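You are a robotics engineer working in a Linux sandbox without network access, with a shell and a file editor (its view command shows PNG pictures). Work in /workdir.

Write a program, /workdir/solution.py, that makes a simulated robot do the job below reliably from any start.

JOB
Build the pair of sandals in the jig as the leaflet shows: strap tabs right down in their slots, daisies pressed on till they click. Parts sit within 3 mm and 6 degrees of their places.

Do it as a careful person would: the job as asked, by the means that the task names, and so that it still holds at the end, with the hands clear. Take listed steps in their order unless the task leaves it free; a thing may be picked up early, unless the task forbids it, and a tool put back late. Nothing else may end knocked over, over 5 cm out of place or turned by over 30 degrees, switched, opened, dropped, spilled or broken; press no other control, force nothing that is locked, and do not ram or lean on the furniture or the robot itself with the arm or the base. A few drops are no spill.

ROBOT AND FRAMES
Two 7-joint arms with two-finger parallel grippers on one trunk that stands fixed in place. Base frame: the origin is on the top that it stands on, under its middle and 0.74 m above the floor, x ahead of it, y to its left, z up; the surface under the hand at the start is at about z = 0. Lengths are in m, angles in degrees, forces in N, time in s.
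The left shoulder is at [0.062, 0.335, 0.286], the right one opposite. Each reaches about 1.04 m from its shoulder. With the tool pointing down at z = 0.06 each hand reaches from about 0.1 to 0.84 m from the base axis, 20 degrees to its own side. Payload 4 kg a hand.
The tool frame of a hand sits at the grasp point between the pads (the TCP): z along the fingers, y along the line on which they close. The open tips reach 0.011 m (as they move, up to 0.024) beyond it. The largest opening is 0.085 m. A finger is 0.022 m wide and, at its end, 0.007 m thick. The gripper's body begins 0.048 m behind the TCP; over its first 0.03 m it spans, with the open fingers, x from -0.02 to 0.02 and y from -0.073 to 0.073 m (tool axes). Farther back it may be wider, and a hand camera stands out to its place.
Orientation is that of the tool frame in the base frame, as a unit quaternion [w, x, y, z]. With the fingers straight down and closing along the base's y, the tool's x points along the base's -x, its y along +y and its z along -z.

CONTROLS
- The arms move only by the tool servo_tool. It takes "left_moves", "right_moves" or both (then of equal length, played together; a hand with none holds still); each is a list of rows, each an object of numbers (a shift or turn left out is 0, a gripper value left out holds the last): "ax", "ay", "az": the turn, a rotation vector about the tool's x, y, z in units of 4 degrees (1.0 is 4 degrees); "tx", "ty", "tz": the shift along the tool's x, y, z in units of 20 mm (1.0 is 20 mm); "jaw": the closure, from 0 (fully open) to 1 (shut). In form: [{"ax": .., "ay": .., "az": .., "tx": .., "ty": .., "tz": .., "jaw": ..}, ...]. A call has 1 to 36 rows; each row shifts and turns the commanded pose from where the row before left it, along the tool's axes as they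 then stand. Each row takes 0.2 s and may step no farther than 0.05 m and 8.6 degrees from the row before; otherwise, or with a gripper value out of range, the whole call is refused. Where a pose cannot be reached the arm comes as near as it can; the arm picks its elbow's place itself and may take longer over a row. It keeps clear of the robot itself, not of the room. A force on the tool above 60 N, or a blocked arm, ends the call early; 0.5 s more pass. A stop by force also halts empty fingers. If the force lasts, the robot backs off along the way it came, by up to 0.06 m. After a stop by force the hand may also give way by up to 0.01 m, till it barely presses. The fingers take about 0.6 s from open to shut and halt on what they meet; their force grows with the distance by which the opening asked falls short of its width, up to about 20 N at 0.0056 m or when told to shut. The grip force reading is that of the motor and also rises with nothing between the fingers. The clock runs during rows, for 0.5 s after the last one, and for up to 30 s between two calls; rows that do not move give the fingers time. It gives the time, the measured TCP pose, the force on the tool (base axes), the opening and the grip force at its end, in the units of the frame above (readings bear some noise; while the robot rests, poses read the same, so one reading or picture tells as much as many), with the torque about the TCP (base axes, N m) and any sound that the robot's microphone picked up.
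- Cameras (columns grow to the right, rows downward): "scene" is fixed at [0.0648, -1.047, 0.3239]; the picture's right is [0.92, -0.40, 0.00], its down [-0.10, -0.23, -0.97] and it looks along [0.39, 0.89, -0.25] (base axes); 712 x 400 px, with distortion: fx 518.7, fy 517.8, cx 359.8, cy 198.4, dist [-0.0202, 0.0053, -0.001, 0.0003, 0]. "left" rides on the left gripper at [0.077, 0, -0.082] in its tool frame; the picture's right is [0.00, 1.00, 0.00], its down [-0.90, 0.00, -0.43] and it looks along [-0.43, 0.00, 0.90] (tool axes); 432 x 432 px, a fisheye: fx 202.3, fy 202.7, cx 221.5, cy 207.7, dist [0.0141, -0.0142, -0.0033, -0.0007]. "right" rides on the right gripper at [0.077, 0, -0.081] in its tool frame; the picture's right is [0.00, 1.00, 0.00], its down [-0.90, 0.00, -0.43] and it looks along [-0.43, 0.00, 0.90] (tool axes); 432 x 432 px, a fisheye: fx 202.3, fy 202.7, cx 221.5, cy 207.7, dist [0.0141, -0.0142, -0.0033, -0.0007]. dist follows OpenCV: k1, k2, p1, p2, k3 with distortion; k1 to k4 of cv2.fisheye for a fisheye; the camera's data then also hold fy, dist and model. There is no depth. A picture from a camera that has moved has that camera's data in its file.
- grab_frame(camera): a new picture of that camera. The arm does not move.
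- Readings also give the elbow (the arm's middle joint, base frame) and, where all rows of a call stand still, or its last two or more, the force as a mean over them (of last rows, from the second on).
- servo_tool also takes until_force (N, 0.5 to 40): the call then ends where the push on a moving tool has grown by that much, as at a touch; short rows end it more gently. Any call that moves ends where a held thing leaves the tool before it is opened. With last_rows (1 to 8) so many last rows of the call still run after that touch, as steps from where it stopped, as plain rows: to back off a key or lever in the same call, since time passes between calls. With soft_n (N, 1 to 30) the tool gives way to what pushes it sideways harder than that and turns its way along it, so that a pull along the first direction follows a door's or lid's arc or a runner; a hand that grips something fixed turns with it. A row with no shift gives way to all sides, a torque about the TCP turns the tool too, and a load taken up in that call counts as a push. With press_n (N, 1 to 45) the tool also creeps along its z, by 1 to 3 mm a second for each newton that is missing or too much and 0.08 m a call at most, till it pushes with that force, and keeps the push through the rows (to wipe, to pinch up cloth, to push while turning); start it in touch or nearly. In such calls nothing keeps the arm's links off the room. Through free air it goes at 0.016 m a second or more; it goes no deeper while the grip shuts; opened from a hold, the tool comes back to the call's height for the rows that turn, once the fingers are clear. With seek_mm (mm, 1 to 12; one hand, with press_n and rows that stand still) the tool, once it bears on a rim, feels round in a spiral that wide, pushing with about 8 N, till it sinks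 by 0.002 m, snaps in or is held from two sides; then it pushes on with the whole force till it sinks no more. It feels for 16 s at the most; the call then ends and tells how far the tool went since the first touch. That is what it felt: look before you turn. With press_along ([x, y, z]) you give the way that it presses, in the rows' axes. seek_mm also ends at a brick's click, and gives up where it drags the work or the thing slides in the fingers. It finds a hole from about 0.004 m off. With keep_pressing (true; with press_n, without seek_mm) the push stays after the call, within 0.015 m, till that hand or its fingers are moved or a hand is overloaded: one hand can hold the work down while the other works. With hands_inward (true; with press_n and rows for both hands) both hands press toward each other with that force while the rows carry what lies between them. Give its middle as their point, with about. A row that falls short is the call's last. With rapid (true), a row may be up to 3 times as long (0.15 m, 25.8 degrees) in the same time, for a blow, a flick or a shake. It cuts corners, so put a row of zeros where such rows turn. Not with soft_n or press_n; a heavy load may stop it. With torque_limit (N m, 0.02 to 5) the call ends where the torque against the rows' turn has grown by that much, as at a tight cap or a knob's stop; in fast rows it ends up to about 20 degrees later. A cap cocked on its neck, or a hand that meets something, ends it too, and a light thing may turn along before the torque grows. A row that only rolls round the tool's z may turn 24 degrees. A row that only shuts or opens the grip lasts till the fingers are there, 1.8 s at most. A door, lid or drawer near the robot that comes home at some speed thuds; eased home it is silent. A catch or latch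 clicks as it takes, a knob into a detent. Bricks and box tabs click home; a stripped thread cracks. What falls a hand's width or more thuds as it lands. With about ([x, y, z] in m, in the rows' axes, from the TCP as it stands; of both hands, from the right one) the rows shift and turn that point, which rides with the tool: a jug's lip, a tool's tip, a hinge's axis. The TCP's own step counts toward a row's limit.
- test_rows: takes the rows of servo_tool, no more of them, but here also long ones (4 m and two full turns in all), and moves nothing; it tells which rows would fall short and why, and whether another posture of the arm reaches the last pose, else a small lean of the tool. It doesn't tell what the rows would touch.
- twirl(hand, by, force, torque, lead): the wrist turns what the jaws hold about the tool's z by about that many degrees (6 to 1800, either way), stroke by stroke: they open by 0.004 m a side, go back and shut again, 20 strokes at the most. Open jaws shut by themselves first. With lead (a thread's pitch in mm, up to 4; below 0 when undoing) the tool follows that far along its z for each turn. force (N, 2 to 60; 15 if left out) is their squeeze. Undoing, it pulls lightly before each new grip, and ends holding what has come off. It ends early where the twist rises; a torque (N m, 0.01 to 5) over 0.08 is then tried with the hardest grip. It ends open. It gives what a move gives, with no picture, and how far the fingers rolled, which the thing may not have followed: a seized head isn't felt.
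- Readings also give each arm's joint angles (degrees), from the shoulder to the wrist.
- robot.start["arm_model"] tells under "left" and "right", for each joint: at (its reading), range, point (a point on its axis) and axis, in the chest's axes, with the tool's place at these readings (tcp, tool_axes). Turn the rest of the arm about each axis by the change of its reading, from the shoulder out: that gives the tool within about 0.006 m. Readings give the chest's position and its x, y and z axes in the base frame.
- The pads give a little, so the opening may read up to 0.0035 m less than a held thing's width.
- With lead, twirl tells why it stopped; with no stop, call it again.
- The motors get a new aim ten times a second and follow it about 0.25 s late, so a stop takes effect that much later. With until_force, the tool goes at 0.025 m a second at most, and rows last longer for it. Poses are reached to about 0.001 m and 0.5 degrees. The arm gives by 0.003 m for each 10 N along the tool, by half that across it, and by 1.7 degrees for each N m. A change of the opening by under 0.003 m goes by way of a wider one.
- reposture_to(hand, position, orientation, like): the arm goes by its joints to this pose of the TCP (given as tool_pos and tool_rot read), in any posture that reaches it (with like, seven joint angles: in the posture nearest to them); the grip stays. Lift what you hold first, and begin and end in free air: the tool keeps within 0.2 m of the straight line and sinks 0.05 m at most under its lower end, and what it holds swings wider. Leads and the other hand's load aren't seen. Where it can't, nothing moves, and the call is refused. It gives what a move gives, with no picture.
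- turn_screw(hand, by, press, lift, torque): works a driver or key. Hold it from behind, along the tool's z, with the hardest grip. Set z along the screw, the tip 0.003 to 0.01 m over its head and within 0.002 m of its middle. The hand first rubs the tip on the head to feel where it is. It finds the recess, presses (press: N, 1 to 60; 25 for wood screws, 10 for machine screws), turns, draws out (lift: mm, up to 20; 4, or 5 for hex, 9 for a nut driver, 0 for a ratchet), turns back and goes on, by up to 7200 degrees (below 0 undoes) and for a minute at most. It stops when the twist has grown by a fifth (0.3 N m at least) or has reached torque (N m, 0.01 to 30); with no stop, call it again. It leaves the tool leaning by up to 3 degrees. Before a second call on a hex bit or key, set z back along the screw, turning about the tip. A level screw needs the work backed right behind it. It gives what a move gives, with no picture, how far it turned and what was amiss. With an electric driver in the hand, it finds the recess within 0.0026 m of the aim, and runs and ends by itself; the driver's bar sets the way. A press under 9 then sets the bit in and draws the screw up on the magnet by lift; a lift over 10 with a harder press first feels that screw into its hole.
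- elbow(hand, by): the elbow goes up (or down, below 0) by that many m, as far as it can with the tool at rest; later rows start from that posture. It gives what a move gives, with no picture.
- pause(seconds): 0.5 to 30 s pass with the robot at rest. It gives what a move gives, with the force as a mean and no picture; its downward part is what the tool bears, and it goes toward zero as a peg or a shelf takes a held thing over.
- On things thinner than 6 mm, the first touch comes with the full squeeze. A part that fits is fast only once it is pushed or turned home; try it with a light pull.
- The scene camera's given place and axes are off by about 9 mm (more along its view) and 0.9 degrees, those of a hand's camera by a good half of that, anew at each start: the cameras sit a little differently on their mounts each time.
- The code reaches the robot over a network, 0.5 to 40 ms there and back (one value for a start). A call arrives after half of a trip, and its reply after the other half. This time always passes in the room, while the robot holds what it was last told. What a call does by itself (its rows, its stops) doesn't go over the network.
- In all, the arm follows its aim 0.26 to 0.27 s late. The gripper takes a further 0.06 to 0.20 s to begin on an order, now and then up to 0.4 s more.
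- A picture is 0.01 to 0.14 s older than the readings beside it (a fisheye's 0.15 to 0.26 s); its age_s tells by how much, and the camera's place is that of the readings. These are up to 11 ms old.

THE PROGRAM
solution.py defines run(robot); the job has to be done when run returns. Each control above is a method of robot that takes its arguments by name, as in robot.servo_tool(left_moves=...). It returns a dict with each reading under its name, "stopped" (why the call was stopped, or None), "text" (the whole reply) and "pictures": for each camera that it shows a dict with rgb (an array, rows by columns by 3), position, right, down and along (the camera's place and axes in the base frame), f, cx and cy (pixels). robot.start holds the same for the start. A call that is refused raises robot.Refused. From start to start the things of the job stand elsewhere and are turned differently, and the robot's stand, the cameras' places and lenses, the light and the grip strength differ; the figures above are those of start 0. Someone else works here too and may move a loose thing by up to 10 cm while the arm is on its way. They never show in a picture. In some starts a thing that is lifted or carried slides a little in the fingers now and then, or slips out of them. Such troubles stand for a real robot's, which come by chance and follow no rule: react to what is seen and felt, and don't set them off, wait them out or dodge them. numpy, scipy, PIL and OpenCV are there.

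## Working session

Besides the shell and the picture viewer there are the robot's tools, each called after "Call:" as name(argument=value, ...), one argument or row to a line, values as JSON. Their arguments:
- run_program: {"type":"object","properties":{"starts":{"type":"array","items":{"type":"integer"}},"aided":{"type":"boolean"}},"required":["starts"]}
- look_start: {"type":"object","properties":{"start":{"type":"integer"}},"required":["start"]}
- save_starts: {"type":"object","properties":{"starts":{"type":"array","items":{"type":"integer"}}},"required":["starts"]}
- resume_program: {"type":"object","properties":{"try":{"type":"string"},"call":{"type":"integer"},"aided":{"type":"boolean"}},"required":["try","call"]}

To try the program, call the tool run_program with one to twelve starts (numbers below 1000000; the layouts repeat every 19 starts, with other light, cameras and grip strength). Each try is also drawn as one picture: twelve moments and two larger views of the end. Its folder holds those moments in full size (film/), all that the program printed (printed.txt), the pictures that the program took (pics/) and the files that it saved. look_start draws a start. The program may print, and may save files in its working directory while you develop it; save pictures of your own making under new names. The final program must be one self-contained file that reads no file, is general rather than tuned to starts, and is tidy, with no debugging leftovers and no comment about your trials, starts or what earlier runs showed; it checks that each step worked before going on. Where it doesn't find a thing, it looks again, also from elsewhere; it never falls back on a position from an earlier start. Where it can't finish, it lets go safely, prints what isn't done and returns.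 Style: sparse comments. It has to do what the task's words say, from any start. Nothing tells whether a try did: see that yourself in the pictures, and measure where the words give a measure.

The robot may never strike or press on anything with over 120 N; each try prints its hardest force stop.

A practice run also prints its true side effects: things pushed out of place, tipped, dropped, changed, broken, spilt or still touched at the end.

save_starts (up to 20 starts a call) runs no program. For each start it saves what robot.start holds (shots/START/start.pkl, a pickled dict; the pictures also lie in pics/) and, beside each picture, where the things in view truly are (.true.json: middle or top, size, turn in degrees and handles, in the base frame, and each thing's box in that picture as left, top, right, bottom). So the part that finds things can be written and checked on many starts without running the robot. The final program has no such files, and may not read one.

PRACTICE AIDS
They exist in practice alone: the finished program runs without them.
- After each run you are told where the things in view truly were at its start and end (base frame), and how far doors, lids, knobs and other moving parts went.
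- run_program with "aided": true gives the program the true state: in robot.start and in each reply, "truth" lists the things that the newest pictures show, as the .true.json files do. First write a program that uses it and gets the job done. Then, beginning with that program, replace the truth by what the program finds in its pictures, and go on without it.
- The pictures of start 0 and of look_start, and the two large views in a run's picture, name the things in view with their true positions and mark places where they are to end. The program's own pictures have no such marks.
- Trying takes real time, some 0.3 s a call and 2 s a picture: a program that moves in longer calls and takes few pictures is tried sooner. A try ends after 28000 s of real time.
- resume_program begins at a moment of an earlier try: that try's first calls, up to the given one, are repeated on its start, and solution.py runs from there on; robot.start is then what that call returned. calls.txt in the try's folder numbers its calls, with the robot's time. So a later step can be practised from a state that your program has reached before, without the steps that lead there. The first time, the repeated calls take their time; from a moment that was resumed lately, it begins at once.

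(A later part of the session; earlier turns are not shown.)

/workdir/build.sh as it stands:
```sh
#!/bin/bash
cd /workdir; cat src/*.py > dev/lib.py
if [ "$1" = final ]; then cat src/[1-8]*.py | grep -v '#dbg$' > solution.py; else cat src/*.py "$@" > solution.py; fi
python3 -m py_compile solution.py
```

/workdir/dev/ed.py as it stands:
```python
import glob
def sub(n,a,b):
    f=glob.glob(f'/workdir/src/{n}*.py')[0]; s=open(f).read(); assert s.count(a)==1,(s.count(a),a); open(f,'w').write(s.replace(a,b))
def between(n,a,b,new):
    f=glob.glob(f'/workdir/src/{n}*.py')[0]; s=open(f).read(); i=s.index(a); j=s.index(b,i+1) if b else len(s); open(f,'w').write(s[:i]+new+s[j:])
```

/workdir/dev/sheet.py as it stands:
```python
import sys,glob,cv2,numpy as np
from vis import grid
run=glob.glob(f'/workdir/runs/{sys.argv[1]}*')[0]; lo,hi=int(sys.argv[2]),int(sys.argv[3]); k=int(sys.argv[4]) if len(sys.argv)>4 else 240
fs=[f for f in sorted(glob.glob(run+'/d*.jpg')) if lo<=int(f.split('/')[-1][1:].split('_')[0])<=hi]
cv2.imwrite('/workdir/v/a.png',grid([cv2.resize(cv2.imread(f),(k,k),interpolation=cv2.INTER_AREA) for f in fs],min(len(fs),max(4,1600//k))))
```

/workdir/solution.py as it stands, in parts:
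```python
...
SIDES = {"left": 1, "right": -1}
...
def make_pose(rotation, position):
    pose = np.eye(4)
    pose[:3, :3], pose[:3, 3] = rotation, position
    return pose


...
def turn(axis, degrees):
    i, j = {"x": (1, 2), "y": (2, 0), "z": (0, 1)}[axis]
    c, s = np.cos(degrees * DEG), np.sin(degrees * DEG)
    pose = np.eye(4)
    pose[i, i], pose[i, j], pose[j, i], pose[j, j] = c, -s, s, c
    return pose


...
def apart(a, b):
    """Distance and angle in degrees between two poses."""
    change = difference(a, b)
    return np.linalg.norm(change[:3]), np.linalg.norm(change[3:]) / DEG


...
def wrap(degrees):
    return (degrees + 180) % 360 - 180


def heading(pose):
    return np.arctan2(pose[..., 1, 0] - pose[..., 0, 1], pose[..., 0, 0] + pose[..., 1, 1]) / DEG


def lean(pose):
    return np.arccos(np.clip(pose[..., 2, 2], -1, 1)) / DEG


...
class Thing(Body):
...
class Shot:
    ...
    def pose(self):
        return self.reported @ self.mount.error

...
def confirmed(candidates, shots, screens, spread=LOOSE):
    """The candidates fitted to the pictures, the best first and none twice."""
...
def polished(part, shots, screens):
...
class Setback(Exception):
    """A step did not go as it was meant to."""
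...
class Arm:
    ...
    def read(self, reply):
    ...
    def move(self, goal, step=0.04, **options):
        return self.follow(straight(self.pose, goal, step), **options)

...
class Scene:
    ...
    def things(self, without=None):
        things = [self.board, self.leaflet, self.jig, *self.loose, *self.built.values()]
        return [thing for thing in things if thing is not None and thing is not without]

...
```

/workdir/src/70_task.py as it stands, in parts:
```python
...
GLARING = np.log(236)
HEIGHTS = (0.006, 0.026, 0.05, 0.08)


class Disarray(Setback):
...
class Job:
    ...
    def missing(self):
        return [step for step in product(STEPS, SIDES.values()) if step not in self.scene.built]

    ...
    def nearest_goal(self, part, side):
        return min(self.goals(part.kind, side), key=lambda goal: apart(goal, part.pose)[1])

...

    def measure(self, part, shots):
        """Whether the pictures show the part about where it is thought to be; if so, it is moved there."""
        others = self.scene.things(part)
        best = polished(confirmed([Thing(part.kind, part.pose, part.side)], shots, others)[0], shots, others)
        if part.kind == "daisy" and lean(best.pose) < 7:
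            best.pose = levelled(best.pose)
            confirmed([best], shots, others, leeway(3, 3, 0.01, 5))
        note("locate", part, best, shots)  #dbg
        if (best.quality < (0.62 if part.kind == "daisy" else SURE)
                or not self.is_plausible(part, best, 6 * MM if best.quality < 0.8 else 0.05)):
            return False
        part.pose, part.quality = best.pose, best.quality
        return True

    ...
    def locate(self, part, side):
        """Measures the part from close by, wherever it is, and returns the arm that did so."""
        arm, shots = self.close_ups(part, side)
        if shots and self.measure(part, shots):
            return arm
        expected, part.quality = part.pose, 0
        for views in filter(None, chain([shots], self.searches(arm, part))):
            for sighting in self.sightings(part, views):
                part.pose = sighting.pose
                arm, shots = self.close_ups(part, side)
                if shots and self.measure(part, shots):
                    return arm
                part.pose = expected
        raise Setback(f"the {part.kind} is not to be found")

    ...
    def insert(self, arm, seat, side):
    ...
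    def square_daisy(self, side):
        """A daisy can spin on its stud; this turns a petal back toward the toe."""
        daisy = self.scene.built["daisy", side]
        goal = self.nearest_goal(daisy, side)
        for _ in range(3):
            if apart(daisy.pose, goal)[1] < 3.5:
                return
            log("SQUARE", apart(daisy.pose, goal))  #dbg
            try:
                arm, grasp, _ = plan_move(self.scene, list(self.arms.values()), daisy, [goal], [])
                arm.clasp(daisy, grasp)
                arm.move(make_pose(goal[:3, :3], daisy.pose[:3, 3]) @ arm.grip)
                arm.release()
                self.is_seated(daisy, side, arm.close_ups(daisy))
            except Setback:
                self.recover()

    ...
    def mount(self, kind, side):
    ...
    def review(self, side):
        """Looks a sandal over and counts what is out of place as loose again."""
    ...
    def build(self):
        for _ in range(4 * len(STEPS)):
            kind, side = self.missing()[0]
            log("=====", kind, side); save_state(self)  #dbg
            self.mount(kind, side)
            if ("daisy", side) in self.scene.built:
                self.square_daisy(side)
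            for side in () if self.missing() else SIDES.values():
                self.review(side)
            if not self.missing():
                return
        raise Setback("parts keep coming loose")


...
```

Call:
run_program(
  starts=[154,155,156,159,160,162,163],
)

```text
start 154: the program ran to its end; ended at 1406 s after 907 calls; force stops 0; side effects: none; picture: runs/029_start154/film.png
truly, at the start (base frame, m): sandal jig middle [0.286, -0.11, 0.019], turned -90.0 degrees; left rubber sole middle [0.294, 0.179, 0.023], turned -90.0 degrees; left cork platform middle [0.294, 0.074, 0.017], turned -90.0 degrees; left footbed middle [0.27, 0.333, 0.014], turned 109.0 degrees; toe strap middle [0.511, 0.262, 0.026], turned 78.0 degrees; instep strap middle [0.459, 0.11, 0.042], turned -90.0 degrees; right rubber sole middle [0.294, -0.294, 0.023], turned -90.0 degrees; right cork platform middle [0.388, -0.57, 0.016], turned -73.0 degrees; right footbed middle [0.224, -0.398, 0.014], turned 89.0 degrees; toe strap middle [0.511, -0.369, 0.03], turned -136.0 degrees; instep strap middle [0.366, -0.432, 0.04], turned 162.0 degrees; daisy middle [0.461, -0.043, 0.014], turned 140.0 degrees; daisy middle [0.426, -0.324, 0.014], turned 89.0 degrees; sandal leaflet middle [0.594, -0.11, 0.133], turned -90.0 degrees; sandal board middle [0.324, -0.11, 0.013], turned -90.0 degrees
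truly, at the end (base frame, m): sandal jig middle [0.286, -0.11, 0.019], turned -90.0 degrees; left rubber sole middle [0.289, -0.054, 0.035], turned -90.0 degrees; left cork platform middle [0.289, -0.054, 0.037], turned -90.0 degrees; left footbed middle [0.289, -0.054, 0.05], turned -90.0 degrees; toe strap middle [0.328, -0.052, 0.066], turned 91.0 degrees; instep strap middle [0.277, -0.05, 0.071], turned -89.0 degrees; right rubber sole middle [0.29, -0.165, 0.035], turned -90.0 degrees; right cork platform middle [0.29, -0.165, 0.037], turned -90.0 degrees; right footbed middle [0.29, -0.165, 0.05], turned -90.0 degrees; toe strap middle [0.33, -0.165, 0.066], turned -90.0 degrees; instep strap middle [0.278, -0.169, 0.071], turned 90.0 degrees; daisy middle [0.328, -0.052, 0.092], turned 92.0 degrees; daisy middle [0.33, -0.165, 0.092], turned 180.0 degrees
Both sandals are built.

start 155: the program ran to its end; ended at 1508 s after 960 calls; force stops 0; side effects: none; picture: runs/029_start155/film.png
truly, at the start (base frame, m): sandal jig middle [0.336, -0.06, 0.019], turned -90.0 degrees; left rubber sole middle [0.344, 0.229, 0.023], turned -90.0 degrees; left cork platform middle [0.344, 0.124, 0.017], turned -90.0 degrees; left footbed middle [0.352, 0.414, 0.012], turned -28.0 degrees; toe strap middle [0.508, 0.395, 0.03], turned 86.0 degrees; instep strap middle [0.488, 0.202, 0.04], turned -130.0 degrees; right rubber sole middle [0.344, -0.244, 0.023], turned -90.0 degrees; right cork platform middle [0.394, -0.519, 0.016], turned -26.0 degrees; right footbed middle [0.248, -0.408, 0.014], turned -3.0 degrees; toe strap middle [0.496, -0.198, 0.035], turned 132.0 degrees; instep strap middle [0.572, -0.428, 0.01], turned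 -91.0 degrees; daisy middle [0.579, 0.248, 0.005], turned -158.0 degrees; daisy middle [0.683, -0.388, 0.005], turned -159.0 degrees; sandal board middle [0.374, -0.06, 0.013], turned -90.0 degrees; sandal leaflet middle [0.647, -0.033, 0.133], turned -90.0 degrees
truly, at the end (base frame, m): sandal jig middle [0.336, -0.06, 0.019], turned -90.0 degrees; left rubber sole middle [0.34, -0.004, 0.035], turned -90.0 degrees; left cork platform middle [0.34, -0.004, 0.037], turned -90.0 degrees; left footbed middle [0.34, -0.004, 0.05], turned -90.0 degrees; toe strap middle [0.381, -0.003, 0.066], turned 90.0 degrees; instep strap middle [0.329, 0.001, 0.071], turned -90.0 degrees; right rubber sole middle [0.34, -0.115, 0.035], turned -90.0 degrees; right cork platform middle [0.339, -0.115, 0.037], turned -90.0 degrees; right footbed middle [0.339, -0.115, 0.05], turned -90.0 degrees; toe strap middle [0.379, -0.116, 0.066], turned -90.0 degrees; instep strap middle [0.327, -0.12, 0.071], turned 90.0 degrees; daisy middle [0.381, -0.003, 0.092], turned 44.0 degrees; daisy middle [0.379, -0.116, 0.092], turned 91.0 degrees; drum heel middle [0.441, -0.46, -0.175], turned -87.0 degrees; prism heel middle [0.541, -0.46, -0.165], turned -95.0 degrees
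Both sandals are built.

start 156: the program ran to its end; ended at 1335 s after 847 calls; force stops 0; side effects: none; picture: runs/029_start156/film.png
truly, at the start (base frame, m): sandal jig middle [0.336, -0.01, 0.019], turned -90.0 degrees; left rubber sole middle [0.344, 0.279, 0.023], turned -90.0 degrees; left cork platform middle [0.344, 0.174, 0.017], turned -90.0 degrees; left footbed middle [0.369, 0.474, 0.011], turned -32.0 degrees; toe strap middle [0.66, 0.343, 0.014], turned -71.0 degrees; instep strap middle [0.474, 0.197, 0.04], turned -82.0 degrees; right rubber sole middle [0.344, -0.194, 0.023], turned -90.0 degrees; right cork platform middle [0.258, -0.439, 0.017], turned -117.0 degrees; right footbed middle [0.344, -0.299, 0.014], turned -90.0 degrees; toe strap middle [0.509, -0.23, 0.037], turned -90.0 degrees; instep strap middle [0.567, -0.409, 0.031], turned -164.0 degrees; daisy middle [0.608, 0.248, 0.005], turned 0.0 degrees; daisy middle [0.407, -0.387, 0.014], turned -68.0 degrees; sandal leaflet middle [0.644, -0.01, 0.133], turned -90.0 degrees; sandal board middle [0.374, -0.01, 0.013], turned -90.0 degrees
truly, at the end (base frame, m): sandal jig middle [0.336, -0.01, 0.019], turned -90.0 degrees; left rubber sole middle [0.339, 0.046, 0.035], turned -90.0 degrees; left cork platform middle [0.339, 0.046, 0.037], turned -89.0 degrees; left footbed middle [0.338, 0.046, 0.05], turned -89.0 degrees; toe strap middle [0.379, 0.047, 0.066], turned -89.0 degrees; instep strap middle [0.326, 0.05, 0.071], turned -89.0 degrees; right rubber sole middle [0.34, -0.066, 0.035], turned -91.0 degrees; right cork platform middle [0.34, -0.066, 0.037], turned -91.0 degrees; right footbed middle [0.34, -0.066, 0.05], turned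 -90.0 degrees; toe strap middle [0.38, -0.067, 0.066], turned 89.0 degrees; instep strap middle [0.329, -0.07, 0.071], turned 90.0 degrees; daisy middle [0.379, 0.047, 0.092], turned 178.0 degrees; daisy middle [0.38, -0.067, 0.092], turned -95.0 degrees
Both sandals are built.

start 159: the program ran to its end; ended at 1297 s after 872 calls; force stops 0; side effects: none; picture: runs/029_start159/film.png
truly, at the start (base frame, m): sandal jig middle [0.336, -0.11, 0.019], turned -90.0 degrees; left rubber sole middle [0.344, 0.179, 0.023], turned -90.0 degrees; left cork platform middle [0.312, 0.059, 0.017], turned -91.0 degrees; left footbed middle [0.343, 0.342, 0.013], turned -67.0 degrees; toe strap middle [0.479, 0.285, 0.035], turned -95.0 degrees; instep strap middle [0.557, 0.147, 0.031], turned 107.0 degrees; right rubber sole middle [0.344, -0.294, 0.023], turned -90.0 degrees; right cork platform middle [0.267, -0.553, 0.017], turned 65.0 degrees; right footbed middle [0.246, -0.399, 0.014], turned -96.0 degrees; toe strap middle [0.557, -0.374, 0.026], turned -96.0 degrees; instep strap middle [0.47, -0.51, 0.04], turned 101.0 degrees; daisy middle [0.484, 0.003, 0.014], turned -155.0 degrees; daisy middle [0.434, -0.409, 0.014], turned -18.0 degrees; sandal leaflet middle [0.644, -0.11, 0.133], turned -90.0 degrees; sandal board middle [0.374, -0.11, 0.013], turned -90.0 degrees
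truly, at the end (base frame, m): sandal jig middle [0.336, -0.11, 0.019], turned -90.0 degrees; left rubber sole middle [0.339, -0.054, 0.035], turned -90.0 degrees; left cork platform middle [0.339, -0.054, 0.037], turned -90.0 degrees; left footbed middle [0.339, -0.054, 0.05], turned -90.0 degrees; toe strap middle [0.379, -0.053, 0.066], turned -90.0 degrees; instep strap middle [0.327, -0.049, 0.071], turned -90.0 degrees; right rubber sole middle [0.339, -0.165, 0.035], turned -90.0 degrees; right cork platform middle [0.339, -0.165, 0.037], turned -89.0 degrees; right footbed middle [0.339, -0.165, 0.05], turned -89.0 degrees; toe strap middle [0.379, -0.165, 0.066], turned -89.0 degrees; instep strap middle [0.327, -0.17, 0.071], turned 91.0 degrees; daisy middle [0.379, -0.053, 0.092], turned 180.0 degrees; daisy middle [0.379, -0.165, 0.092], turned 1.0 degrees
Both sandals are built.

start 160: the program ran to its end; ended at 1129 s after 787 calls; force stops 0; side effects: none; picture: runs/029_start160/film.png
truly, at the start (base frame, m): sandal jig middle [0.286, -0.16, 0.019], turned -90.0 degrees; left rubber sole middle [0.294, 0.129, 0.023], turned -90.0 degrees; left cork platform middle [0.294, 0.024, 0.017], turned -90.0 degrees; left footbed middle [0.283, 0.302, 0.012], turned 74.0 degrees; toe strap middle [0.544, 0.191, 0.026], turned -120.0 degrees; instep strap middle [0.536, 0.104, 0.031], turned -48.0 degrees; right rubber sole middle [0.294, -0.344, 0.023], turned -90.0 degrees; right cork platform middle [0.321, -0.622, 0.015], turned -113.0 degrees; right footbed middle [0.326, -0.455, 0.014], turned -95.0 degrees; toe strap middle [0.459, -0.38, 0.037], turned -90.0 degrees; instep strap middle [0.519, -0.491, 0.01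], turned -95.0 degrees; daisy middle [0.455, -0.005, 0.014], turned -141.0 degrees; daisy middle [0.534, -0.431, 0.005], turned -94.0 degrees; sandal board middle [0.324, -0.16, 0.013], turned -90.0 degrees; sandal leaflet middle [0.594, -0.16, 0.133], turned -90.0 degrees
truly, at the end (base frame, m): sandal jig middle [0.286, -0.16, 0.019], turned -90.0 degrees; left rubber sole middle [0.289, -0.104, 0.035], turned -90.0 degrees; left cork platform middle [0.289, -0.104, 0.037], turned -90.0 degrees; left footbed middle [0.289, -0.104, 0.05], turned -90.0 degrees; toe strap middle [0.328, -0.104, 0.066], turned -90.0 degrees; instep strap middle [0.277, -0.1, 0.071], turned -90.0 degrees; right rubber sole middle [0.289, -0.216, 0.035], turned -91.0 degrees; right cork platform middle [0.288, -0.216, 0.037], turned -91.0 degrees; right footbed middle [0.288, -0.216, 0.05], turned -91.0 degrees; toe strap middle [0.328, -0.218, 0.066], turned -91.0 degrees; instep strap middle [0.276, -0.22, 0.071], turned 89.0 degrees; daisy middle [0.328, -0.104, 0.092], turned 178.0 degrees; daisy middle [0.328, -0.218, 0.092], turned -2.0 degrees; sandal leaflet middle [0.594, -0.16, 0.133], turned -90.0 degrees; sandal board middle [0.324, -0.16, 0.013], turned -90.0 degrees
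Both sandals are built.

start 162: the program ran to its end; ended at 1632 s after 1024 calls; force stops 0; side effects: none; picture: runs/029_start162/film.png
truly, at the start (base frame, m): sandal jig middle [0.336, -0.21, 0.019], turned -90.0 degrees; left rubber sole middle [0.344, 0.079, 0.023], turned -90.0 degrees; left cork platform middle [0.344, -0.026, 0.017], turned -90.0 degrees; left footbed middle [0.321, 0.2, 0.014], turned 101.0 degrees; toe strap middle [0.58, 0.242, 0.014], turned 121.0 degrees; instep strap middle [0.509, 0.01, 0.042], turned -90.0 degrees; right rubber sole middle [0.344, -0.394, 0.023], turned -90.0 degrees; right cork platform middle [0.287, -0.666, 0.016], turned -62.0 degrees; right footbed middle [0.344, -0.499, 0.014], turned -90.0 degrees; toe strap middle [0.509, -0.43, 0.037], turned -90.0 degrees; instep strap middle [0.492, -0.516, 0.04], turned 47.0 degrees; daisy middle [0.61, 0.17, 0.005], turned 176.0 degrees; daisy middle [0.484, -0.205, 0.014], turned -73.0 degrees; sandal leaflet middle [0.644, -0.21, 0.133], turned -90.0 degrees; sandal board middle [0.374, -0.21, 0.013], turned -90.0 degrees
truly, at the end (base frame, m): sandal jig middle [0.336, -0.21, 0.019], turned -90.0 degrees; left rubber sole middle [0.34, -0.154, 0.035], turned -90.0 degrees; left cork platform middle [0.34, -0.154, 0.037], turned -90.0 degrees; left footbed middle [0.34, -0.154, 0.05], turned -90.0 degrees; toe strap middle [0.379, -0.153, 0.066], turned 90.0 degrees; instep strap middle [0.328, -0.149, 0.071], turned -90.0 degrees; right rubber sole middle [0.34, -0.264, 0.035], turned -90.0 degrees; right cork platform middle [0.34, -0.264, 0.037], turned -90.0 degrees; right footbed middle [0.34, -0.264, 0.05], turned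 -90.0 degrees; toe strap middle [0.381, -0.264, 0.066], turned -90.0 degrees; instep strap middle [0.329, -0.268, 0.071], turned 90.0 degrees; daisy middle [0.379, -0.153, 0.092], turned 45.0 degrees; daisy middle [0.381, -0.264, 0.092], turned 90.0 degrees; sandal board middle [0.374, -0.21, 0.013], turned -90.0 degrees; sandal leaflet middle [0.644, -0.21, 0.133], turned -90.0 degrees
Both sandals are built.

start 163: the program ran to its end; ended at 1226 s after 845 calls; force stops 0; side effects: none; picture: runs/029_start163/film.png
truly, at the start (base frame, m): sandal jig middle [0.336, -0.21, 0.019], turned -90.0 degrees; left rubber sole middle [0.344, 0.079, 0.023], turned -90.0 degrees; left cork platform middle [0.344, -0.026, 0.017], turned -90.0 degrees; left footbed middle [0.465, 0.231, 0.014], turned -97.0 degrees; toe strap middle [0.587, 0.128, 0.026], turned -21.0 degrees; instep strap middle [0.471, -0.007, 0.04], turned 99.0 degrees; right rubber sole middle [0.344, -0.394, 0.023], turned -90.0 degrees; right cork platform middle [0.359, -0.655, 0.017], turned 174.0 degrees; right footbed middle [0.344, -0.499, 0.014], turned -90.0 degrees; toe strap middle [0.527, -0.465, 0.031], turned -142.0 degrees; instep strap middle [0.482, -0.627, 0.04], turned 134.0 degrees; daisy middle [0.483, -0.095, 0.014], turned -162.0 degrees; daisy middle [0.51, -0.264, 0.014], turned 91.0 degrees; sandal leaflet middle [0.644, -0.21, 0.133], turned -90.0 degrees; sandal board middle [0.374, -0.21, 0.013], turned -90.0 degrees
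truly, at the end (base frame, m): sandal jig middle [0.336, -0.21, 0.019], turned -90.0 degrees; left rubber sole middle [0.339, -0.154, 0.035], turned -90.0 degrees; left cork platform middle [0.34, -0.154, 0.037], turned -90.0 degrees; left footbed middle [0.34, -0.154, 0.05], turned -90.0 degrees; toe strap middle [0.38, -0.153, 0.066], turned -90.0 degrees; instep strap middle [0.327, -0.149, 0.071], turned 90.0 degrees; right rubber sole middle [0.34, -0.265, 0.035], turned -90.0 degrees; right cork platform middle [0.34, -0.265, 0.037], turned -90.0 degrees; right footbed middle [0.339, -0.265, 0.05], turned -90.0 degrees; toe strap middle [0.379, -0.265, 0.066], turned -90.0 degrees; instep strap middle [0.327, -0.271, 0.071], turned 90.0 degrees; daisy middle [0.38, -0.153, 0.092], turned 45.0 degrees; daisy middle [0.379, -0.265, 0.092], turned 43.0 degrees; sandal board middle [0.374, -0.21, 0.013], turned -90.0 degrees; sandal leaflet middle [0.644, -0.21, 0.133], turned -90.0 degrees
Both sandals are built.
```

```bash
cd /workdir && grep -c DROP runs/029_*/log.txt; grep -E "SETBACK|RETRY|SQUARE|UNSEATED|JIG MOVED|PUSH" runs/029_*/log.txt | grep -v slipped | cut -c15-150; ./E 029_start156 790 900
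```

```text
runs/029_start154/log.txt:8
runs/029_start155/log.txt:10
runs/029_start156/log.txt:7
runs/029_start159/log.txt:11
runs/029_start160/log.txt:11
runs/029_start162/log.txt:9
runs/029_start163/log.txt:8
154/log.txt: 357   506 SETBACK the left hand did not get where it was sent
159/log.txt: 289   416 SETBACK the hands cannot get at the footbed
159/log.txt: 290   425 PUSH left [430.8 -113.4 71.3] yaw 0.0 lean 180.0 [-79.9998523   -0.15372635  -0.00017856]
159/log.txt: 386   561 RETRY
159/log.txt: 687   960 SETBACK the hands cannot get at the daisy
159/log.txt: 687   960 PUSH left [485.6 -20.0 38.3] yaw 0.0 lean 180.0 [-20.06652854  34.60252061   0.00010868]
162/log.txt: 839  1313 RETRY
162/log.txt: 932  1488 SETBACK the daisy sits oddly in the fingers
163/log.txt: 247   364 SETBACK the hands cannot get at the footbed
163/log.txt: 247   364 PUSH right [424.9 -228.3 72.5] yaw 0.0 lean 180.0 [-79.99980968  -0.17450234   0.00001084]
163/log.txt: 623   934 SETBACK the instep strap is not to be found
 790  1259 grip [-0.8 -0.1 -0.   0.1 -0.  -0.1] q 0.66
 792  1262 DROP daisy [381.5 -67.0 133.3] yaw 44.1 lean 0.1
 795  1266 SETBACK the daisy slipped out of the fingers
 801  1271 locate daisy [380.3 -67.0 87.4] yaw -16.6 lean 0.0 q 0.70
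 801  1271 plan r0/0(0.3) r0/0(0.3) 2
 805  1284 hover daisy [380.1 -67.0 87.4] yaw -16.3 lean 0.1 q 0.71
 808  1290 width 0.0285 0.027 off 1.2 -0.5
 810  1292 grip [-0.2 -0.2 -0.   0.  -0.   0.3] q 0.64
 813  1294 grip [-0.  -0.1 -0.   0.1 -0.   0.2] q 0.60
 813  1294 base toe strap [379.6 -66.7 40.2] yaw -0.0 lean 0.0 q 0.84
 817  1297 grip [-0.1  0.  -0.  -0.1 -0.   0. ] q 0.58
 819  1300    at [ 0.9 -0.1 -0.2  0.3 -0.1  0.1] [-0.2  0.3  4.6]
 828  1309 seated rise 0.2 daisy [380.1 -67.2 86.2] yaw -47.9 lean 0.0 q 0.71
 836  1319 seated rise 0.7 toe strap [379.1 47.2 40.9] yaw 0.4 lean 0.0 q 0.80
 836  1319 seated rise 0.0 instep strap [326.4 50.4 40.2] yaw 0.7 lean 0.0 q 0.82
 836  1319 seated rise 0.9 daisy [379.2 47.3 86.7] yaw 89.7 lean 0.0 q 0.70
 844  1329 seated rise 0.2 toe strap [379.8 -67.8 40.4] yaw -0.1 lean 0.0 q 0.82
 844  1329 seated rise 0.1 instep strap [329.0 -70.5 40.2] yaw -0.3 lean 0.0 q 0.85
 844  1329 seated rise 0.8 daisy [380.0 -67.7 86.7] yaw -48.6 lean 0.0 q 0.74
```

```bash
cd /workdir && grep -h -A22 SQUARE runs/02*/log.txt | grep -E "SQUARE|seated.*daisy|SETBACK" | cut -c1-130; for f in runs/02[2389]_*/log.txt; do grep "seated.*daisy" $f | tail -2 | sed -E 's/.* d \[ *(.*)\] q.*/\1/' | awk '{printf "%s ", $6}'; done; echo; awk '$1>=350 && $1<=364' runs/029_start154/log.txt | cut -c1-220;  ./E 029_start163 505 650 | cut -c1-200
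```

```text
 457   638 SQUARE (np.float64(0.0013426460541419163), np.float64(6.448461070629234))
 473   656 seated rise 0.3 daisy [378.9 -104.7 86.2] yaw -0.7 lean 0.0 d [ 0.9 -0.8  0.3  0.  -0.  -1.2] q 0.74
 502   715 SQUARE (np.float64(0.0009597771813071544), np.float64(4.31569689799088))
 520   740 seated rise 0.1 daisy [352.9 -106.3 86.0] yaw 91.8 lean 0.0 d [ 1.2  1.   0.1  0.  -0.   3.4] q 0.72
 526   744 seated rise 0.1 daisy [240.0 -105.2 86.0] yaw -46.9 lean 0.0 d [-0.1  0.1  0.1 -0.  -0.  -0.4] q 0.66
 939  1552 SQUARE (np.float64(0.0003585602760185556), np.float64(7.680667281152695))
 955  1571 seated rise 1.0 daisy [330.6 -55.0 86.9] yaw 3.5 lean 0.0 d [ 0.5 -0.9  1.  -0.   0.   2.8] q 0.75
-0.4 -0.5 -0.3 -2. -0.3 0.2 -1.6 -1.2 -1.1 -1.1 0.2 -0.8 -0.3 -0.5 -2.1 -0.1 0.3 -1.3 -0.2 0.1 -0.4 5.1 0.4 -1.3 0.7 0.6 -0.1 -1.1 0.5 0.5 -0.1 -0.6 -0.8 0.7 1. -0. 0.7 0.6 -0.7 -0.8 1.1 0.1 -1.2 0.7 -0.7 -3.5 -0.2 0.5 -2. -0.5 -0.6 -0.3 -0.3 -2. 
 350   498 grip [-0.2  0.3  0.  -0.4 -1.  -0. ] q 0.82
 352   502    . left 15  err 2.1 0.1 [300.1 -50.7 108.4] F [-0.5 -0.1 -0.1] J [ 74  34  24 103 -17  46 -43] w 64.2 
 353   502 grip [ 0.2 -0.2 -3.8  0.4  1.1 -0.1] q 0.80
 353   502 base footbed [289.7 -52.7 45.2] yaw 0.2 lean 0.0 d [-0.2  0.2  0.   0.   0.  -0. ] q 0.85
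 355   503    . left 3  err 2.6 0.4 [331.3 -50.4  94.4] F [ 0.3 -0.3  0.1] J [ 69  37  22 100 -18  47 -38] w 64.2 
 355   503 DROP toe strap [331.4 -50.4 65.1] yaw -179.9 lean 0.3
 356   504    . left 2  err 0.1 0.0 [331.2 -50.4  94.4] F [ 0.5 -0.4  0.1] J [ 69  37  22 100 -18  47 -38] w 72.9 
 357   506    . left 2  err 0.0 0.0 [331.2 -50.4  94.4] F [-0.8  0.2  0.1] J [ 69  37  22 100 -18  47 -38] w 63.7 
 357   506 SETBACK the left hand did not get where it was sent
 358   508    . left 7  err 3.2 0.0 [331.7 -53.6 134.6] F [ 0.   0.4 -1.1] J [ 70  34  24  97 -16  53 -41] w 63.7 
 360   511    . left 10  err 2.0 0.3 [344.  248.1  64.3] F [-0.6  0.2 -0.5] J [ 29  26  17 134 -20  23   5] w 63.7 
 361   511 grip [ 0.3 -0.   9.9  0.1 -0.3  0.2] q 0.90
 362   512    . left 3 {'until_force': 4} err 1.2 0.2 [343.5 250.3  53.4] F [-0.4  0.2 -0.3] J [ 27  27  16 134 -21  21   6] w 63.7 
 363   514    . left 7 {'until_force': 2.5} err 4.3 0.4 [341.7 249.9  49.5] F [ 0.1 -0.7  1.2] J [ 28  28  15 135 -21  19   6] w 63.7 stopped in row 5: touch
 364   515    . left 2  err 0.0 0.0 [341.7 249.9  49.5] F [ 0.3  0.5 -0.8] J [ 28  28  15 135 -21  19   6] w 74.0 
 507   744 locate instep strap [471.4 -6.8 9.0] yaw 9.0 lean 0.6 q 0.79
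 507   744 plan l1/1(0.0) l0/0(0.5) 2
 511   748 hover instep strap [471.1 -6.7 9.0] yaw 9.2 lean 0.4 q 0.81
 514   755 width 0.0529 0.05221342614461812 off -1.0 1.2
 516   757 grip [ 0.2  0.2 -0.5  0.2 -0.1  0.1] q 0.86
 518   759 DROP instep strap [326.9 -150.3 94.4] yaw 0.1 lean 0.4
 521   764 SETBACK the instep strap slipped out of the fingers
 528   770 locate instep strap [329.2 -147.6 44.8] yaw 1.5 lean 3.6 q 0.49
 528   770 sightings [('[358.1 -132.3 86.2] yaw 36.8 lean 155.8', '0.38'), ('[336.6 -148.6 45.5] yaw -1.6 lean 6.1', '0.38')]
 534   780 locate instep strap [347.3 -147.2 93.9] yaw -112.0 lean 173.5 q 0.31
 540   788 locate instep strap [334.6 -148.9 45.7] yaw -1.0 lean 4.9 q 0.39
 549   796 sightings [('[487.0 -638.8 -3.2] yaw 46.0 lean 4.2', '0.91')]
 557   818 locate instep strap [478.9 -632.9 -6.0] yaw 62.0 lean 2.8 q 0.12
 581   853 sightings [('[342.8 -196.2 65.3] yaw 173.2 lean 147.0', '0.44'), ('[329.9 -146.6 45.6] yaw 97.3 lean 13.4', '0.39'), ('[386.0 -202.7 59.8] 
 587   878 locate instep strap [328.6 -147.7 58.1] yaw 110.6 lean 85.7 q 0.25
 593   887 locate instep strap [351.8 -178.1 82.4] yaw 122.8 lean 109.6 q 0.31
 617   918 sightings [('[359.0 -159.1 88.7] yaw -171.1 lean 137.5', '0.31')]
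 623   934 locate instep strap [351.2 -175.2 89.8] yaw 112.3 lean 113.9 q 0.29
 623   934 SETBACK the instep strap is not to be found
 629   940 locate instep strap [327.7 -148.9 39.2] yaw 0.1 lean 0.6 q 0.80
 629   940 plan r1/1(0.6) r0/0(0.6) 2
 635   950 hover instep strap [328.0 -148.3 39.2] yaw -0.6 lean 0.5 q 0.82
 638   957 width 0.0527 0.05221342614461812 off 0.6 -1.0
 640   958 grip [-0.2 -0.4 -1.1  0.7  0.4 -0.3] q 0.80
 643   959 grip [ 0.2 -0.2 -0.1  0.4  0.1 -0.1] q 0.81
 643   959 base footbed [339.9 -152.8 45.2] yaw 0.3 lean 0.0 q 0.73
 647   962 grip [-0.   0.2  0.1 -0.4 -0.   0. ] q 0.82
 649   966    at [ 0.8 -0.5 -0.4  0.1 -0.4 -0. ] [-1.  -0.1  5.8]
 650   968    at [ 0.9 -0.3 -0.5  0.1 -0.4 -0. ] [-2.7 -2.4 13.4]
```

```bash
cd /workdir && grep -H "seated.*daisy.* 5.1\]" runs/02*/log.txt | cut -c1-160; f=$(grep -l "seated.*daisy.* 5.1\]" runs/02[2389]*/log.txt | head -1); grep -E "seated.*daisy|SQUARE" $f | cut -c1-140; ls $(dirname $f) | grep -v -E "^[pds][0-9]" ; grep -l SQUARE runs/02*/log.txt
```

```text
runs/023_start108/log.txt: 538   765 seated rise 1.2 daisy [352.2 -106.1 87.1] yaw 92.2 lean 0.0 d [-0.1  0.1  1.2 -0.   0.   5.1] q 0.68
 467   671 seated rise 0.3 daisy [240.1 -105.4 85.6] yaw -47.1 lean 0.0 d [ 0.2 -1.7 -0.3 -0.  -0.  -0.3] q 0.68
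 502   715 seated rise 0.1 daisy [352.5 -106.7 85.8] yaw 92.6 lean 0.0 d [ 0.7  0.6 -0.1  0.   0.   4.3] q 0.60
 502   715 SQUARE (np.float64(0.0009597771813071544), np.float64(4.31569689799088))
 520   740 seated rise 0.1 daisy [352.9 -106.3 86.0] yaw 91.8 lean 0.0 d [ 1.2  1.   0.1  0.  -0.   3.4] q 0.72
 526   744 seated rise 0.1 daisy [240.0 -105.2 86.0] yaw -46.9 lean 0.0 d [-0.1  0.1  0.1 -0.  -0.  -0.4] q 0.66
 538   765 seated rise 1.2 daisy [352.2 -106.1 87.1] yaw 92.2 lean 0.0 d [-0.1  0.1  1.2 -0.   0.   5.1] q 0.68
calls.txt
film
film.png
log.txt
pics
printed.txt
solution.py
runs/023_start100/log.txt
runs/023_start108/log.txt
runs/025_start116/log.txt
```

```bash
cd /workdir && awk '$1>=484 && $1<=540' runs/023_start108/log.txt | cut -c1-190 | grep -v "\. \(left\|right\) [0-9]*  err .* w 85"; python3 dev/sheet.py 023_start108 500 540
```

```text
 484   697 grip [-0.3  0.2 -0.  -0.1 -0.   0.1] q 0.64
 486   701    . right 17  err 2.9 0.1 [ 322.3 -117.5  136.1] F [-0.3  0.1 -0.1] J [ 28  19 -13 121   6  41 -24] w 27.8 
 487   701 grip [-0.6  0.1 -0.  -0.  -0.  -0. ] q 0.46
 487   701 base toe strap [351.7 -107.3 40.2] yaw 88.3 lean 0.0 d [ 0.  -0.2  0.  -0.   0.  -0.5] q 0.87
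 489   702    . right 3  err 0.8 0.2 [ 353.1 -107.3  128.8] F [ 1.   0.  -0.1] J [ 28  23 -12 116   7  41 -23] w 27.8 
 490   704    . right 5 {'press_n': 3} err 6.3 0.1 [ 352.7 -108.1  122.6] F [ 0.1 -1.   0. ] J [ 28  24 -12 116   7  40 -23] w 27.8 
 491   704 grip [ 0.   0.  -0.  -0.1 -0.  -0. ] q 0.47
 492   705    . right 2  err 1.1 0.2 [ 353.  -105.9  119.5] F [ 0.7 -0.4 -1. ] J [ 28  24 -12 116   8  40 -24] w 27.8 
 493   707    . right 8 {'press_n': 5} err 8.4 0.1 [ 352.7 -106.3  111.1] F [-0.8  0.2  3.5] J [ 28  25 -12 117   8  38 -24] w 27.8 heard: snap
 493   707    at [ 0.2  0.5 -0.   0.   0.   0.1] [-0.8  0.2  3.5]
 494   708    . right 3  err 0.9 0.1 [ 352.7 -106.3  111.1] F [-0.7  0.3  0.3] J [ 28  25 -12 117   8  38 -24] w 27.8 
 495   709    . right 2  err 1.1 0.0 [ 352.6 -106.3  110. ] F [-0.5 -0.1  0.8] J [ 28  25 -12 117   8  38 -24] w 38.0 
 496   711    . right 6  err 0.7 0.0 [ 352.6 -106.8  180.7] F [ 0.1 -0.8 -0.1] J [ 26  18 -13 112   5  51 -21] w 38.0 
 502   715 seated rise 0.1 daisy [352.5 -106.7 85.8] yaw 92.6 lean 0.0 d [ 0.7  0.6 -0.1  0.   0.   4.3] q 0.60
 502   715 SQUARE (np.float64(0.0009597771813071544), np.float64(4.31569689799088))
 502   715 plan l0/0(0.1) l0/0(0.1) 2
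 505   721    . left 2  err 0.2 0.0 [430.7 519.7 200.3] F [-0.4 -0.9  0.8] J [-22  21   7 102  -3  58   3] w 45.1 
 507   726    . left 18  err 1.9 0.3 [ 353.4 -108.2  181.7] F [-0.5 -0.6 -0.1] J [ 42  38 -24  79  16  66  -4] w 45.1 
 508   726 hover daisy [353.8 -106.5 85.9] yaw 93.7 lean 0.0 d [1.3 0.2 0.  0.  0.  1.1] q 0.59
 509   729    . left 4 {'until_force': 5} err 0.8 0.2 [ 353.4 -106.   120.6] F [-0.5  0.8 -0.1] J [ 43  42 -23  85  18  56  -6] w 45.1 
 510   730    . left 3 {'until_force': 5} err 0.6 0.2 [ 353.8 -106.   111.1] F [0.5 0.1 0. ] J [ 43  42 -22  86  18  55  -6] w 45.1 
 511   732    . left 2  err 0.2 0.0 [ 353.7 -106.   111.3] F [-0.3 -0.1  0.5] J [ 43  42 -22  86  18  55  -6] w 28.2 
 511   732 width 0.0282 0.027 off -0.5 -0.2
 512   733    . left 3  err 0.2 0.2 [ 353.5 -106.   111.2] F [-2.4 -1.1  2.9] J [ 42  43 -24  86  19  56  -2] w 28.2 
 513   734    . left 2  err 0.8 0.4 [ 354.1 -105.6  110.9] F [-0.3 -0.2 -0.8] J [ 42  43 -24  85  19  56  -2] w 38.0 
 514   736    . left 6  err 0.6 0.0 [ 353.7 -105.9  180.5] F [0.  0.2 0. ] J [ 42  38 -25  80  17  66   0] w 38.0 
 520   740 seated rise 0.1 daisy [352.9 -106.3 86.0] yaw 91.8 lean 0.0 d [ 1.2  1.   0.1  0.  -0.   3.4] q 0.72
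 526   744 seated rise 0.3 toe strap [240.1 -105.3 40.5] yaw 88.5 lean 0.0 d [ 0.5 -0.6  0.3 -0.   0.  -0.4] q 0.87
 526   744 seated rise 0.3 instep strap [233.9 -156.1 39.9] yaw 89.0 lean 0.1 d [-0.5  0.5 -0.3  0.1 -0.   0.1] q 0.76
 526   744 seated rise 0.1 daisy [240.0 -105.2 86.0] yaw -46.9 lean 0.0 d [-0.1  0.1  0.1 -0.  -0.  -0.4] q 0.66
 527   750    . left 5 {'until_force': 10} err 0.3 0.2 [209.7 -37.6 219.9] F [-0.3  0.7  0.3] J [ -2  33 -74 112  14  45  52] w 85.1 
 529   755    . left UNWIND  err 0.7 0.0 [420.5  29.9 220.4] F [-0.5 -0.6  0.3] J [40 26  0 89  0 65  0] w 85.1 
 538   765 seated rise 1.3 toe strap [352.3 -106.2 41.5] yaw 87.1 lean 0.0 d [ 0.2  0.9  1.3  0.  -0.  -1.1] q 0.84
 538   765 seated rise 0.5 instep strap [353.7 -158.4 40.7] yaw -92.4 lean 0.0 d [-1.   0.8  0.5 -0.  -0.  -0.7] q 0.84
 538   765 seated rise 1.2 daisy [352.2 -106.1 87.1] yaw 92.2 lean 0.0 d [-0.1  0.1  1.2 -0.   0.   5.1] q 0.68
```

View /workdir/v/a.png

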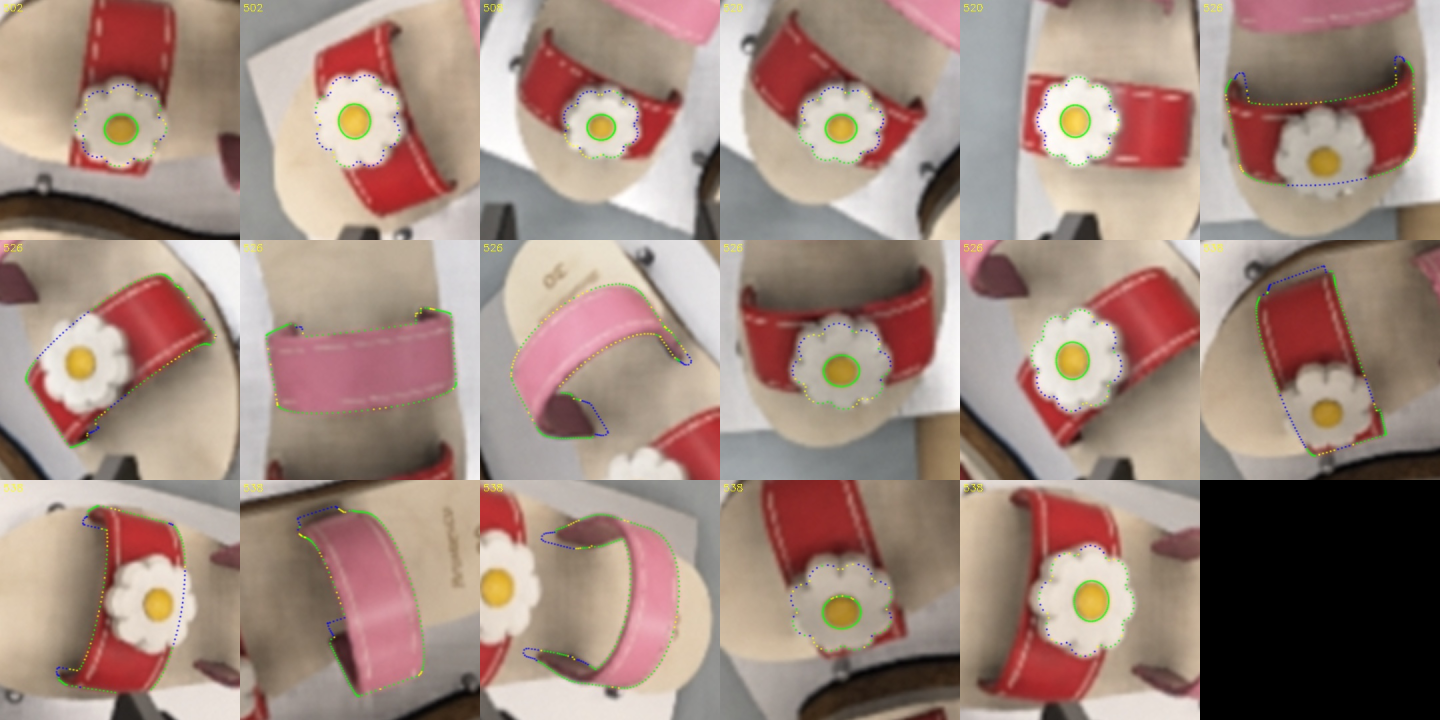

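```bash
cd /workdir && python3 - <<'E'
import sys; sys.path.insert(0,'dev')
from ed import *
between('70','''    def measure(self, part, shots):''','''        if part.kind == "daisy" and lean(best.pose) < 7:''','''    def measure(self, part, side, shots):
        """Updates the part's pose if the pictures show it about where it is thought to be."""
        others = self.scene.things(part)
        guesses = [Thing(part.kind, pose, part.side) for pose in (part.pose, self.nearest_goal(part, side))
                   if apart(pose, part.pose)[0] < 0.03]
        best = polished(confirmed(guesses, shots, others)[0], shots, others)
''')
s=open('src/70_task.py').read().replace('self.measure(part, shots)','self.measure(part, side, shots)'); open('src/70_task.py','w').write(s)
sub('70','''apart(daisy.pose, goal)[1] < 3.5:''','''apart(daisy.pose, goal)[1] < 3:''')
sub('70','''                arm.move(make_pose(goal[:3, :3], daisy.pose[:3, 3]) @ arm.grip)
''','''                angle = wrap(heading(goal) - heading(daisy.pose))
                arm.move(daisy.pose @ turn("z", angle + PAD_PLAY * np.sign(angle)) @ arm.grip)
''')
sub('70','''HEIGHTS = (0.006, 0.026, 0.05, 0.08)
''','''HEIGHTS = (0.006, 0.026, 0.05, 0.08)
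PAD_PLAY = 1.5
''')
between('70','''            self.mount(kind, side)
            if ("daisy", side) in self.scene.built:''','''            if not self.missing():
                return
        raise Setback("parts keep''','''            self.mount(kind, side)
            for side in () if self.missing() else SIDES.values():
                self.square_daisy(side)
                self.review(side)
''')
E
./build.sh final; wc solution.py; awk 'length>105 {print FILENAME": "FNR": "length}' solution.py | wc -l;  awk 'length>110 {print FNR": "$0}' solution.py; python3 -m pyflakes solution.py; python3 -m pycodestyle --version; python3 -m pylint --version; grep -n "#" solution.py
```

```text
 2075 11661 97435 solution.py
27
957:     return confirmed([Thing(kind, pose, side) for pose in guess(kind, side, shots, masks, height)], shots, screens)
1316:                            + [transform(self.board.pose, prism.skin(0.01)) for prism in self.board.shape.prisms[1:]])
1323:             if rooms[i] > -0.045 * abs(part.side) and all(np.linalg.norm(spots[i] - spots[j]) > 0.07 for j in kept):
1398:             free = [scene.hand_room(tools[i], grasps[i].opening, MM, part) > 0 for i in np.flatnonzero(reached)]
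1408:                           @ shift(11 * MM * np.sign(pitch), 0, -tip_reach(0)) for i, pitch in enumerate(pitches)])
1698:             if np.isfinite(cost) and scene.is_vacant(part, pose) and scene.tool_for(part, pose, grasp) is not None:
1851:                 places += [(0.44, -0.05, 0.22, -45, 20), (0.36, -0.24, 0.2, -80, 40), (0.5, -0.24, 0.2, -45, 40)]
2047:                     or not any(views and self.is_seated(part, side, views) for views in chain([shots], again))):
25:# ---------------------------------------------------------------- poses
101:# ---------------------------------------------------------------- shapes
248:# Measures of the kit in mm; the right foot mirrors the left.
431:# ---------------------------------------------------------------- pictures
433:# Ranges of redness, yellowness and lightness, logarithmic and relative to the grey board.
553:# ---------------------------------------------------------------- fitting shapes to edges
606:    # Blur mixes light, not pixel values, so the exact place is taken in linear light.
694:# ---------------------------------------------------------------- finding things
992:# ---------------------------------------------------------------- the arms
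1158:# ---------------------------------------------------------------- grasps and clear ways
1160:# Only a firm grasp will do for pressing a part home.
1162:# Where the foot's sides run nearly parallel: x, y, yaw, width and cost.
1165:# Yaw from a petal, width, cost and the steepest pitch.
1425:# ---------------------------------------------------------------- handling
1428:# A hand at this height clears a lost part, even one that has landed on a sandal.
1665:        # The arm strays less when it creeps under a light push than when it follows rows.
1724:# ---------------------------------------------------------------- the job
1726:# What each part sits on, and how far it sinks from its first touch.
1737:# A camera that shows the board brighter than this is dazzled; its hand only fetches for the other.
python3.13: No module named pyflakes
python3.13: No module named pycodestyle
python3.13: No module named pylint
```

```bash
cd /workdir && cat > dev/lint.py <<'E'
import ast,re,collections
src=open('/workdir/solution.py').read(); tree=ast.parse(src)
loads=collections.Counter(); 
for n in ast.walk(tree):
    if isinstance(n,ast.Name) and isinstance(n.ctx,ast.Load): loads[n.id]+=1
    if isinstance(n,ast.Attribute) and isinstance(n.ctx,ast.Load): loads[n.attr]+=1
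import builtins
defined=set(dir(builtins))
for n in ast.walk(tree):
    if isinstance(n,(ast.FunctionDef,ast.ClassDef)):
        defined.add(n.name)
        if not loads[n.name] and not n.name.startswith('__'): print('unused def',n.name)
    if isinstance(n,(ast.Import,ast.ImportFrom)):
        for a in n.names:
            defined.add(a.asname or a.name)
            if not loads[a.asname or a.name]: print('unused import',a.name)
    if isinstance(n,ast.Attribute) and isinstance(n.ctx,ast.Store) and not loads[n.attr]: print('unused attr',n.attr)
    if isinstance(n,ast.Name) and isinstance(n.ctx,ast.Store):
        defined.add(n.id)
        if not loads[n.id] and n.id!='_': print('unused name',n.id)
    if isinstance(n,ast.arg): defined.add(n.arg)
    if isinstance(n,ast.FunctionDef):
        l={m.id for m in ast.walk(n) if isinstance(m,ast.Name) and isinstance(m.ctx,ast.Load)}
        s={m.id for m in ast.walk(n) if isinstance(m,ast.Name) and isinstance(m.ctx,ast.Store)}|{a.arg for a in n.args.args}
        if s-l-{'_','self'}: print(n.name,'unused',s-l-{'_','self'})
        if n.end_lineno-n.lineno>32: print('long',n.name,n.end_lineno-n.lineno)
for n in ast.walk(tree):
    if isinstance(n,ast.Name) and n.id not in defined: print('undefined',n.id,n.lineno)
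E
python3 dev/lint.py; awk 'length>100' solution.py | wc -l; awk 'length>104 && !/#dbg$/ {print substr(FILENAME,5,2)":"FNR": "$0}' src/[1-7]*.py
```

```text
daisy_guesses unused {'kind', 'side'}
long strap_poses 43
strap_guesses unused {'side'}
long mount 34
undefined refusal 1112
undefined setback 2028
undefined setback 2030
undefined trouble 2071
70
20:230:             return np.concatenate([misses(shot, matches, pose) for shot, (matches, _) in zip(shots, found)])
30:14:     total, aligned = (ndimage.gaussian_filter(step, 2) for step in (dx ** 2 + dy ** 2, (dx + 1j * dy) ** 2))
30:155:     jig = Thing("jig", levelled(plan.best_poses(score, range(0, 360, 4), 1)[0], THICKNESS["board"] * MM))
30:236:             miss = np.hstack([patch[gaps.argmin(2)] - drawn, patch - np.take_along_axis(drawn, nearest, 1)])
30:266:     return confirmed([Thing(kind, pose, side) for pose in guess(kind, side, shots, masks, height)], shots, screens)
40:107:         rows = np.maximum(np.linalg.norm(legs[:, :3], axis=1) / 0.04, np.linalg.norm(legs[:, 3:], axis=1) / 7)
40:117:         values = (np.r_[step[:3, 3] / 0.02, rotation_vector(step[:3, :3]) / (4 * DEG)] for step in steps)
50:22:     return [Grasp(tool @ turn("z", flip), width * MM, min(WIDEST, (width + play) * MM), cost + extra, firm)
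50:62:         grasps += make_grasps(transform(attitude, (0, 0, -10)) + place, attitude, strap["width"], 4, False)
50:75:             if all(strap.gap(body, 3 * MM) > 2.5 * MM for body in hand_things(grasp.tool, grasp.opening))]
50:84:         for grasp in flat_grasps(x, y * side, yaw * side, width, range(-30, 31, 10), cost + abs(roll) / 4):
50:92:               for grasp in flat_grasps(0, 0, petal + yaw, width, range(-steepest, steepest + 1, 15), cost)
50:161:                            + [transform(self.board.pose, prism.skin(0.01)) for prism in self.board.shape.prisms[1:]])
50:168:             if rooms[i] > -0.045 * abs(part.side) and all(np.linalg.norm(spots[i] - spots[j]) > 0.07 for j in kept):
50:244:             free = [scene.hand_room(tools[i], grasps[i].opening, MM, part) > 0 for i in np.flatnonzero(reached)]
50:250:     """The arm to push a hemmed-in part into the open with, where its shut fingers start, and the way."""
50:254:                           @ shift(11 * MM * np.sign(pitch), 0, -tip_reach(0)) for i, pitch in enumerate(pitches)])
50:265:         stages = ((0 * way, None), (0.025 * UP, None), (way / 2, part), (way, part), (way + 0.04 * UP, part))
50:266:         if all(scene.hand_room(shift(*step) @ tool, 0, 2 * MM, without) > MM for step, without in stages):
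60:29:             within = self.scene.room(Body(self.held.shape, tool @ inverse(self.grip)), within, self.held)
60:110:             sameness = sum(max(0, 42 - angle_between(eye - target, shot.eye - target)) for shot in earlier)
60:112:             options.append((cost + sameness / 5 + abs(angle_between(eye - target, UP) - 26) / 12, tool, eye))
60:278:         moves = [(cost + self.effort(pose @ self.grip) + apart(pose @ self.grip, self.pose)[1] / 200, pose)
60:281:             if np.isfinite(cost) and scene.is_vacant(part, pose) and scene.tool_for(part, pose, grasp) is not None:
70:63:         nearer = self.arms[1 if thing.middle[1] > self.scene.jig.middle[1] - 0.15 * self.half(side) else -1]
70:78:                 arm.mount.grey = grey_of(shot.middle_colours() for shot in shots if shot.mount is arm.mount)
70:114:             arm.mount.grey = grey_of(shot.colours(transform(jig.pose, at_height(ring, 0))) for shot in shots)
70:134:                 places += [(0.44, -0.05, 0.22, -45, 20), (0.36, -0.24, 0.2, -80, 40), (0.5, -0.24, 0.2, -45, 40)]
70:159:         guesses = [Thing(part.kind, pose, part.side) for pose in (part.pose, self.nearest_goal(part, side))
70:188:         found = likely(chain(*(find_parts(part.kind, part.side, shots, screens, z) for z in HEIGHTS)), 0.1)
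70:223:                   and (distance < 3.5 * MM if part.kind == "daisy" else distance < 5 * MM and angle < 5))
70:339:                     or not any(views and self.is_seated(part, side, views) for views in chain([shots], again))):
```

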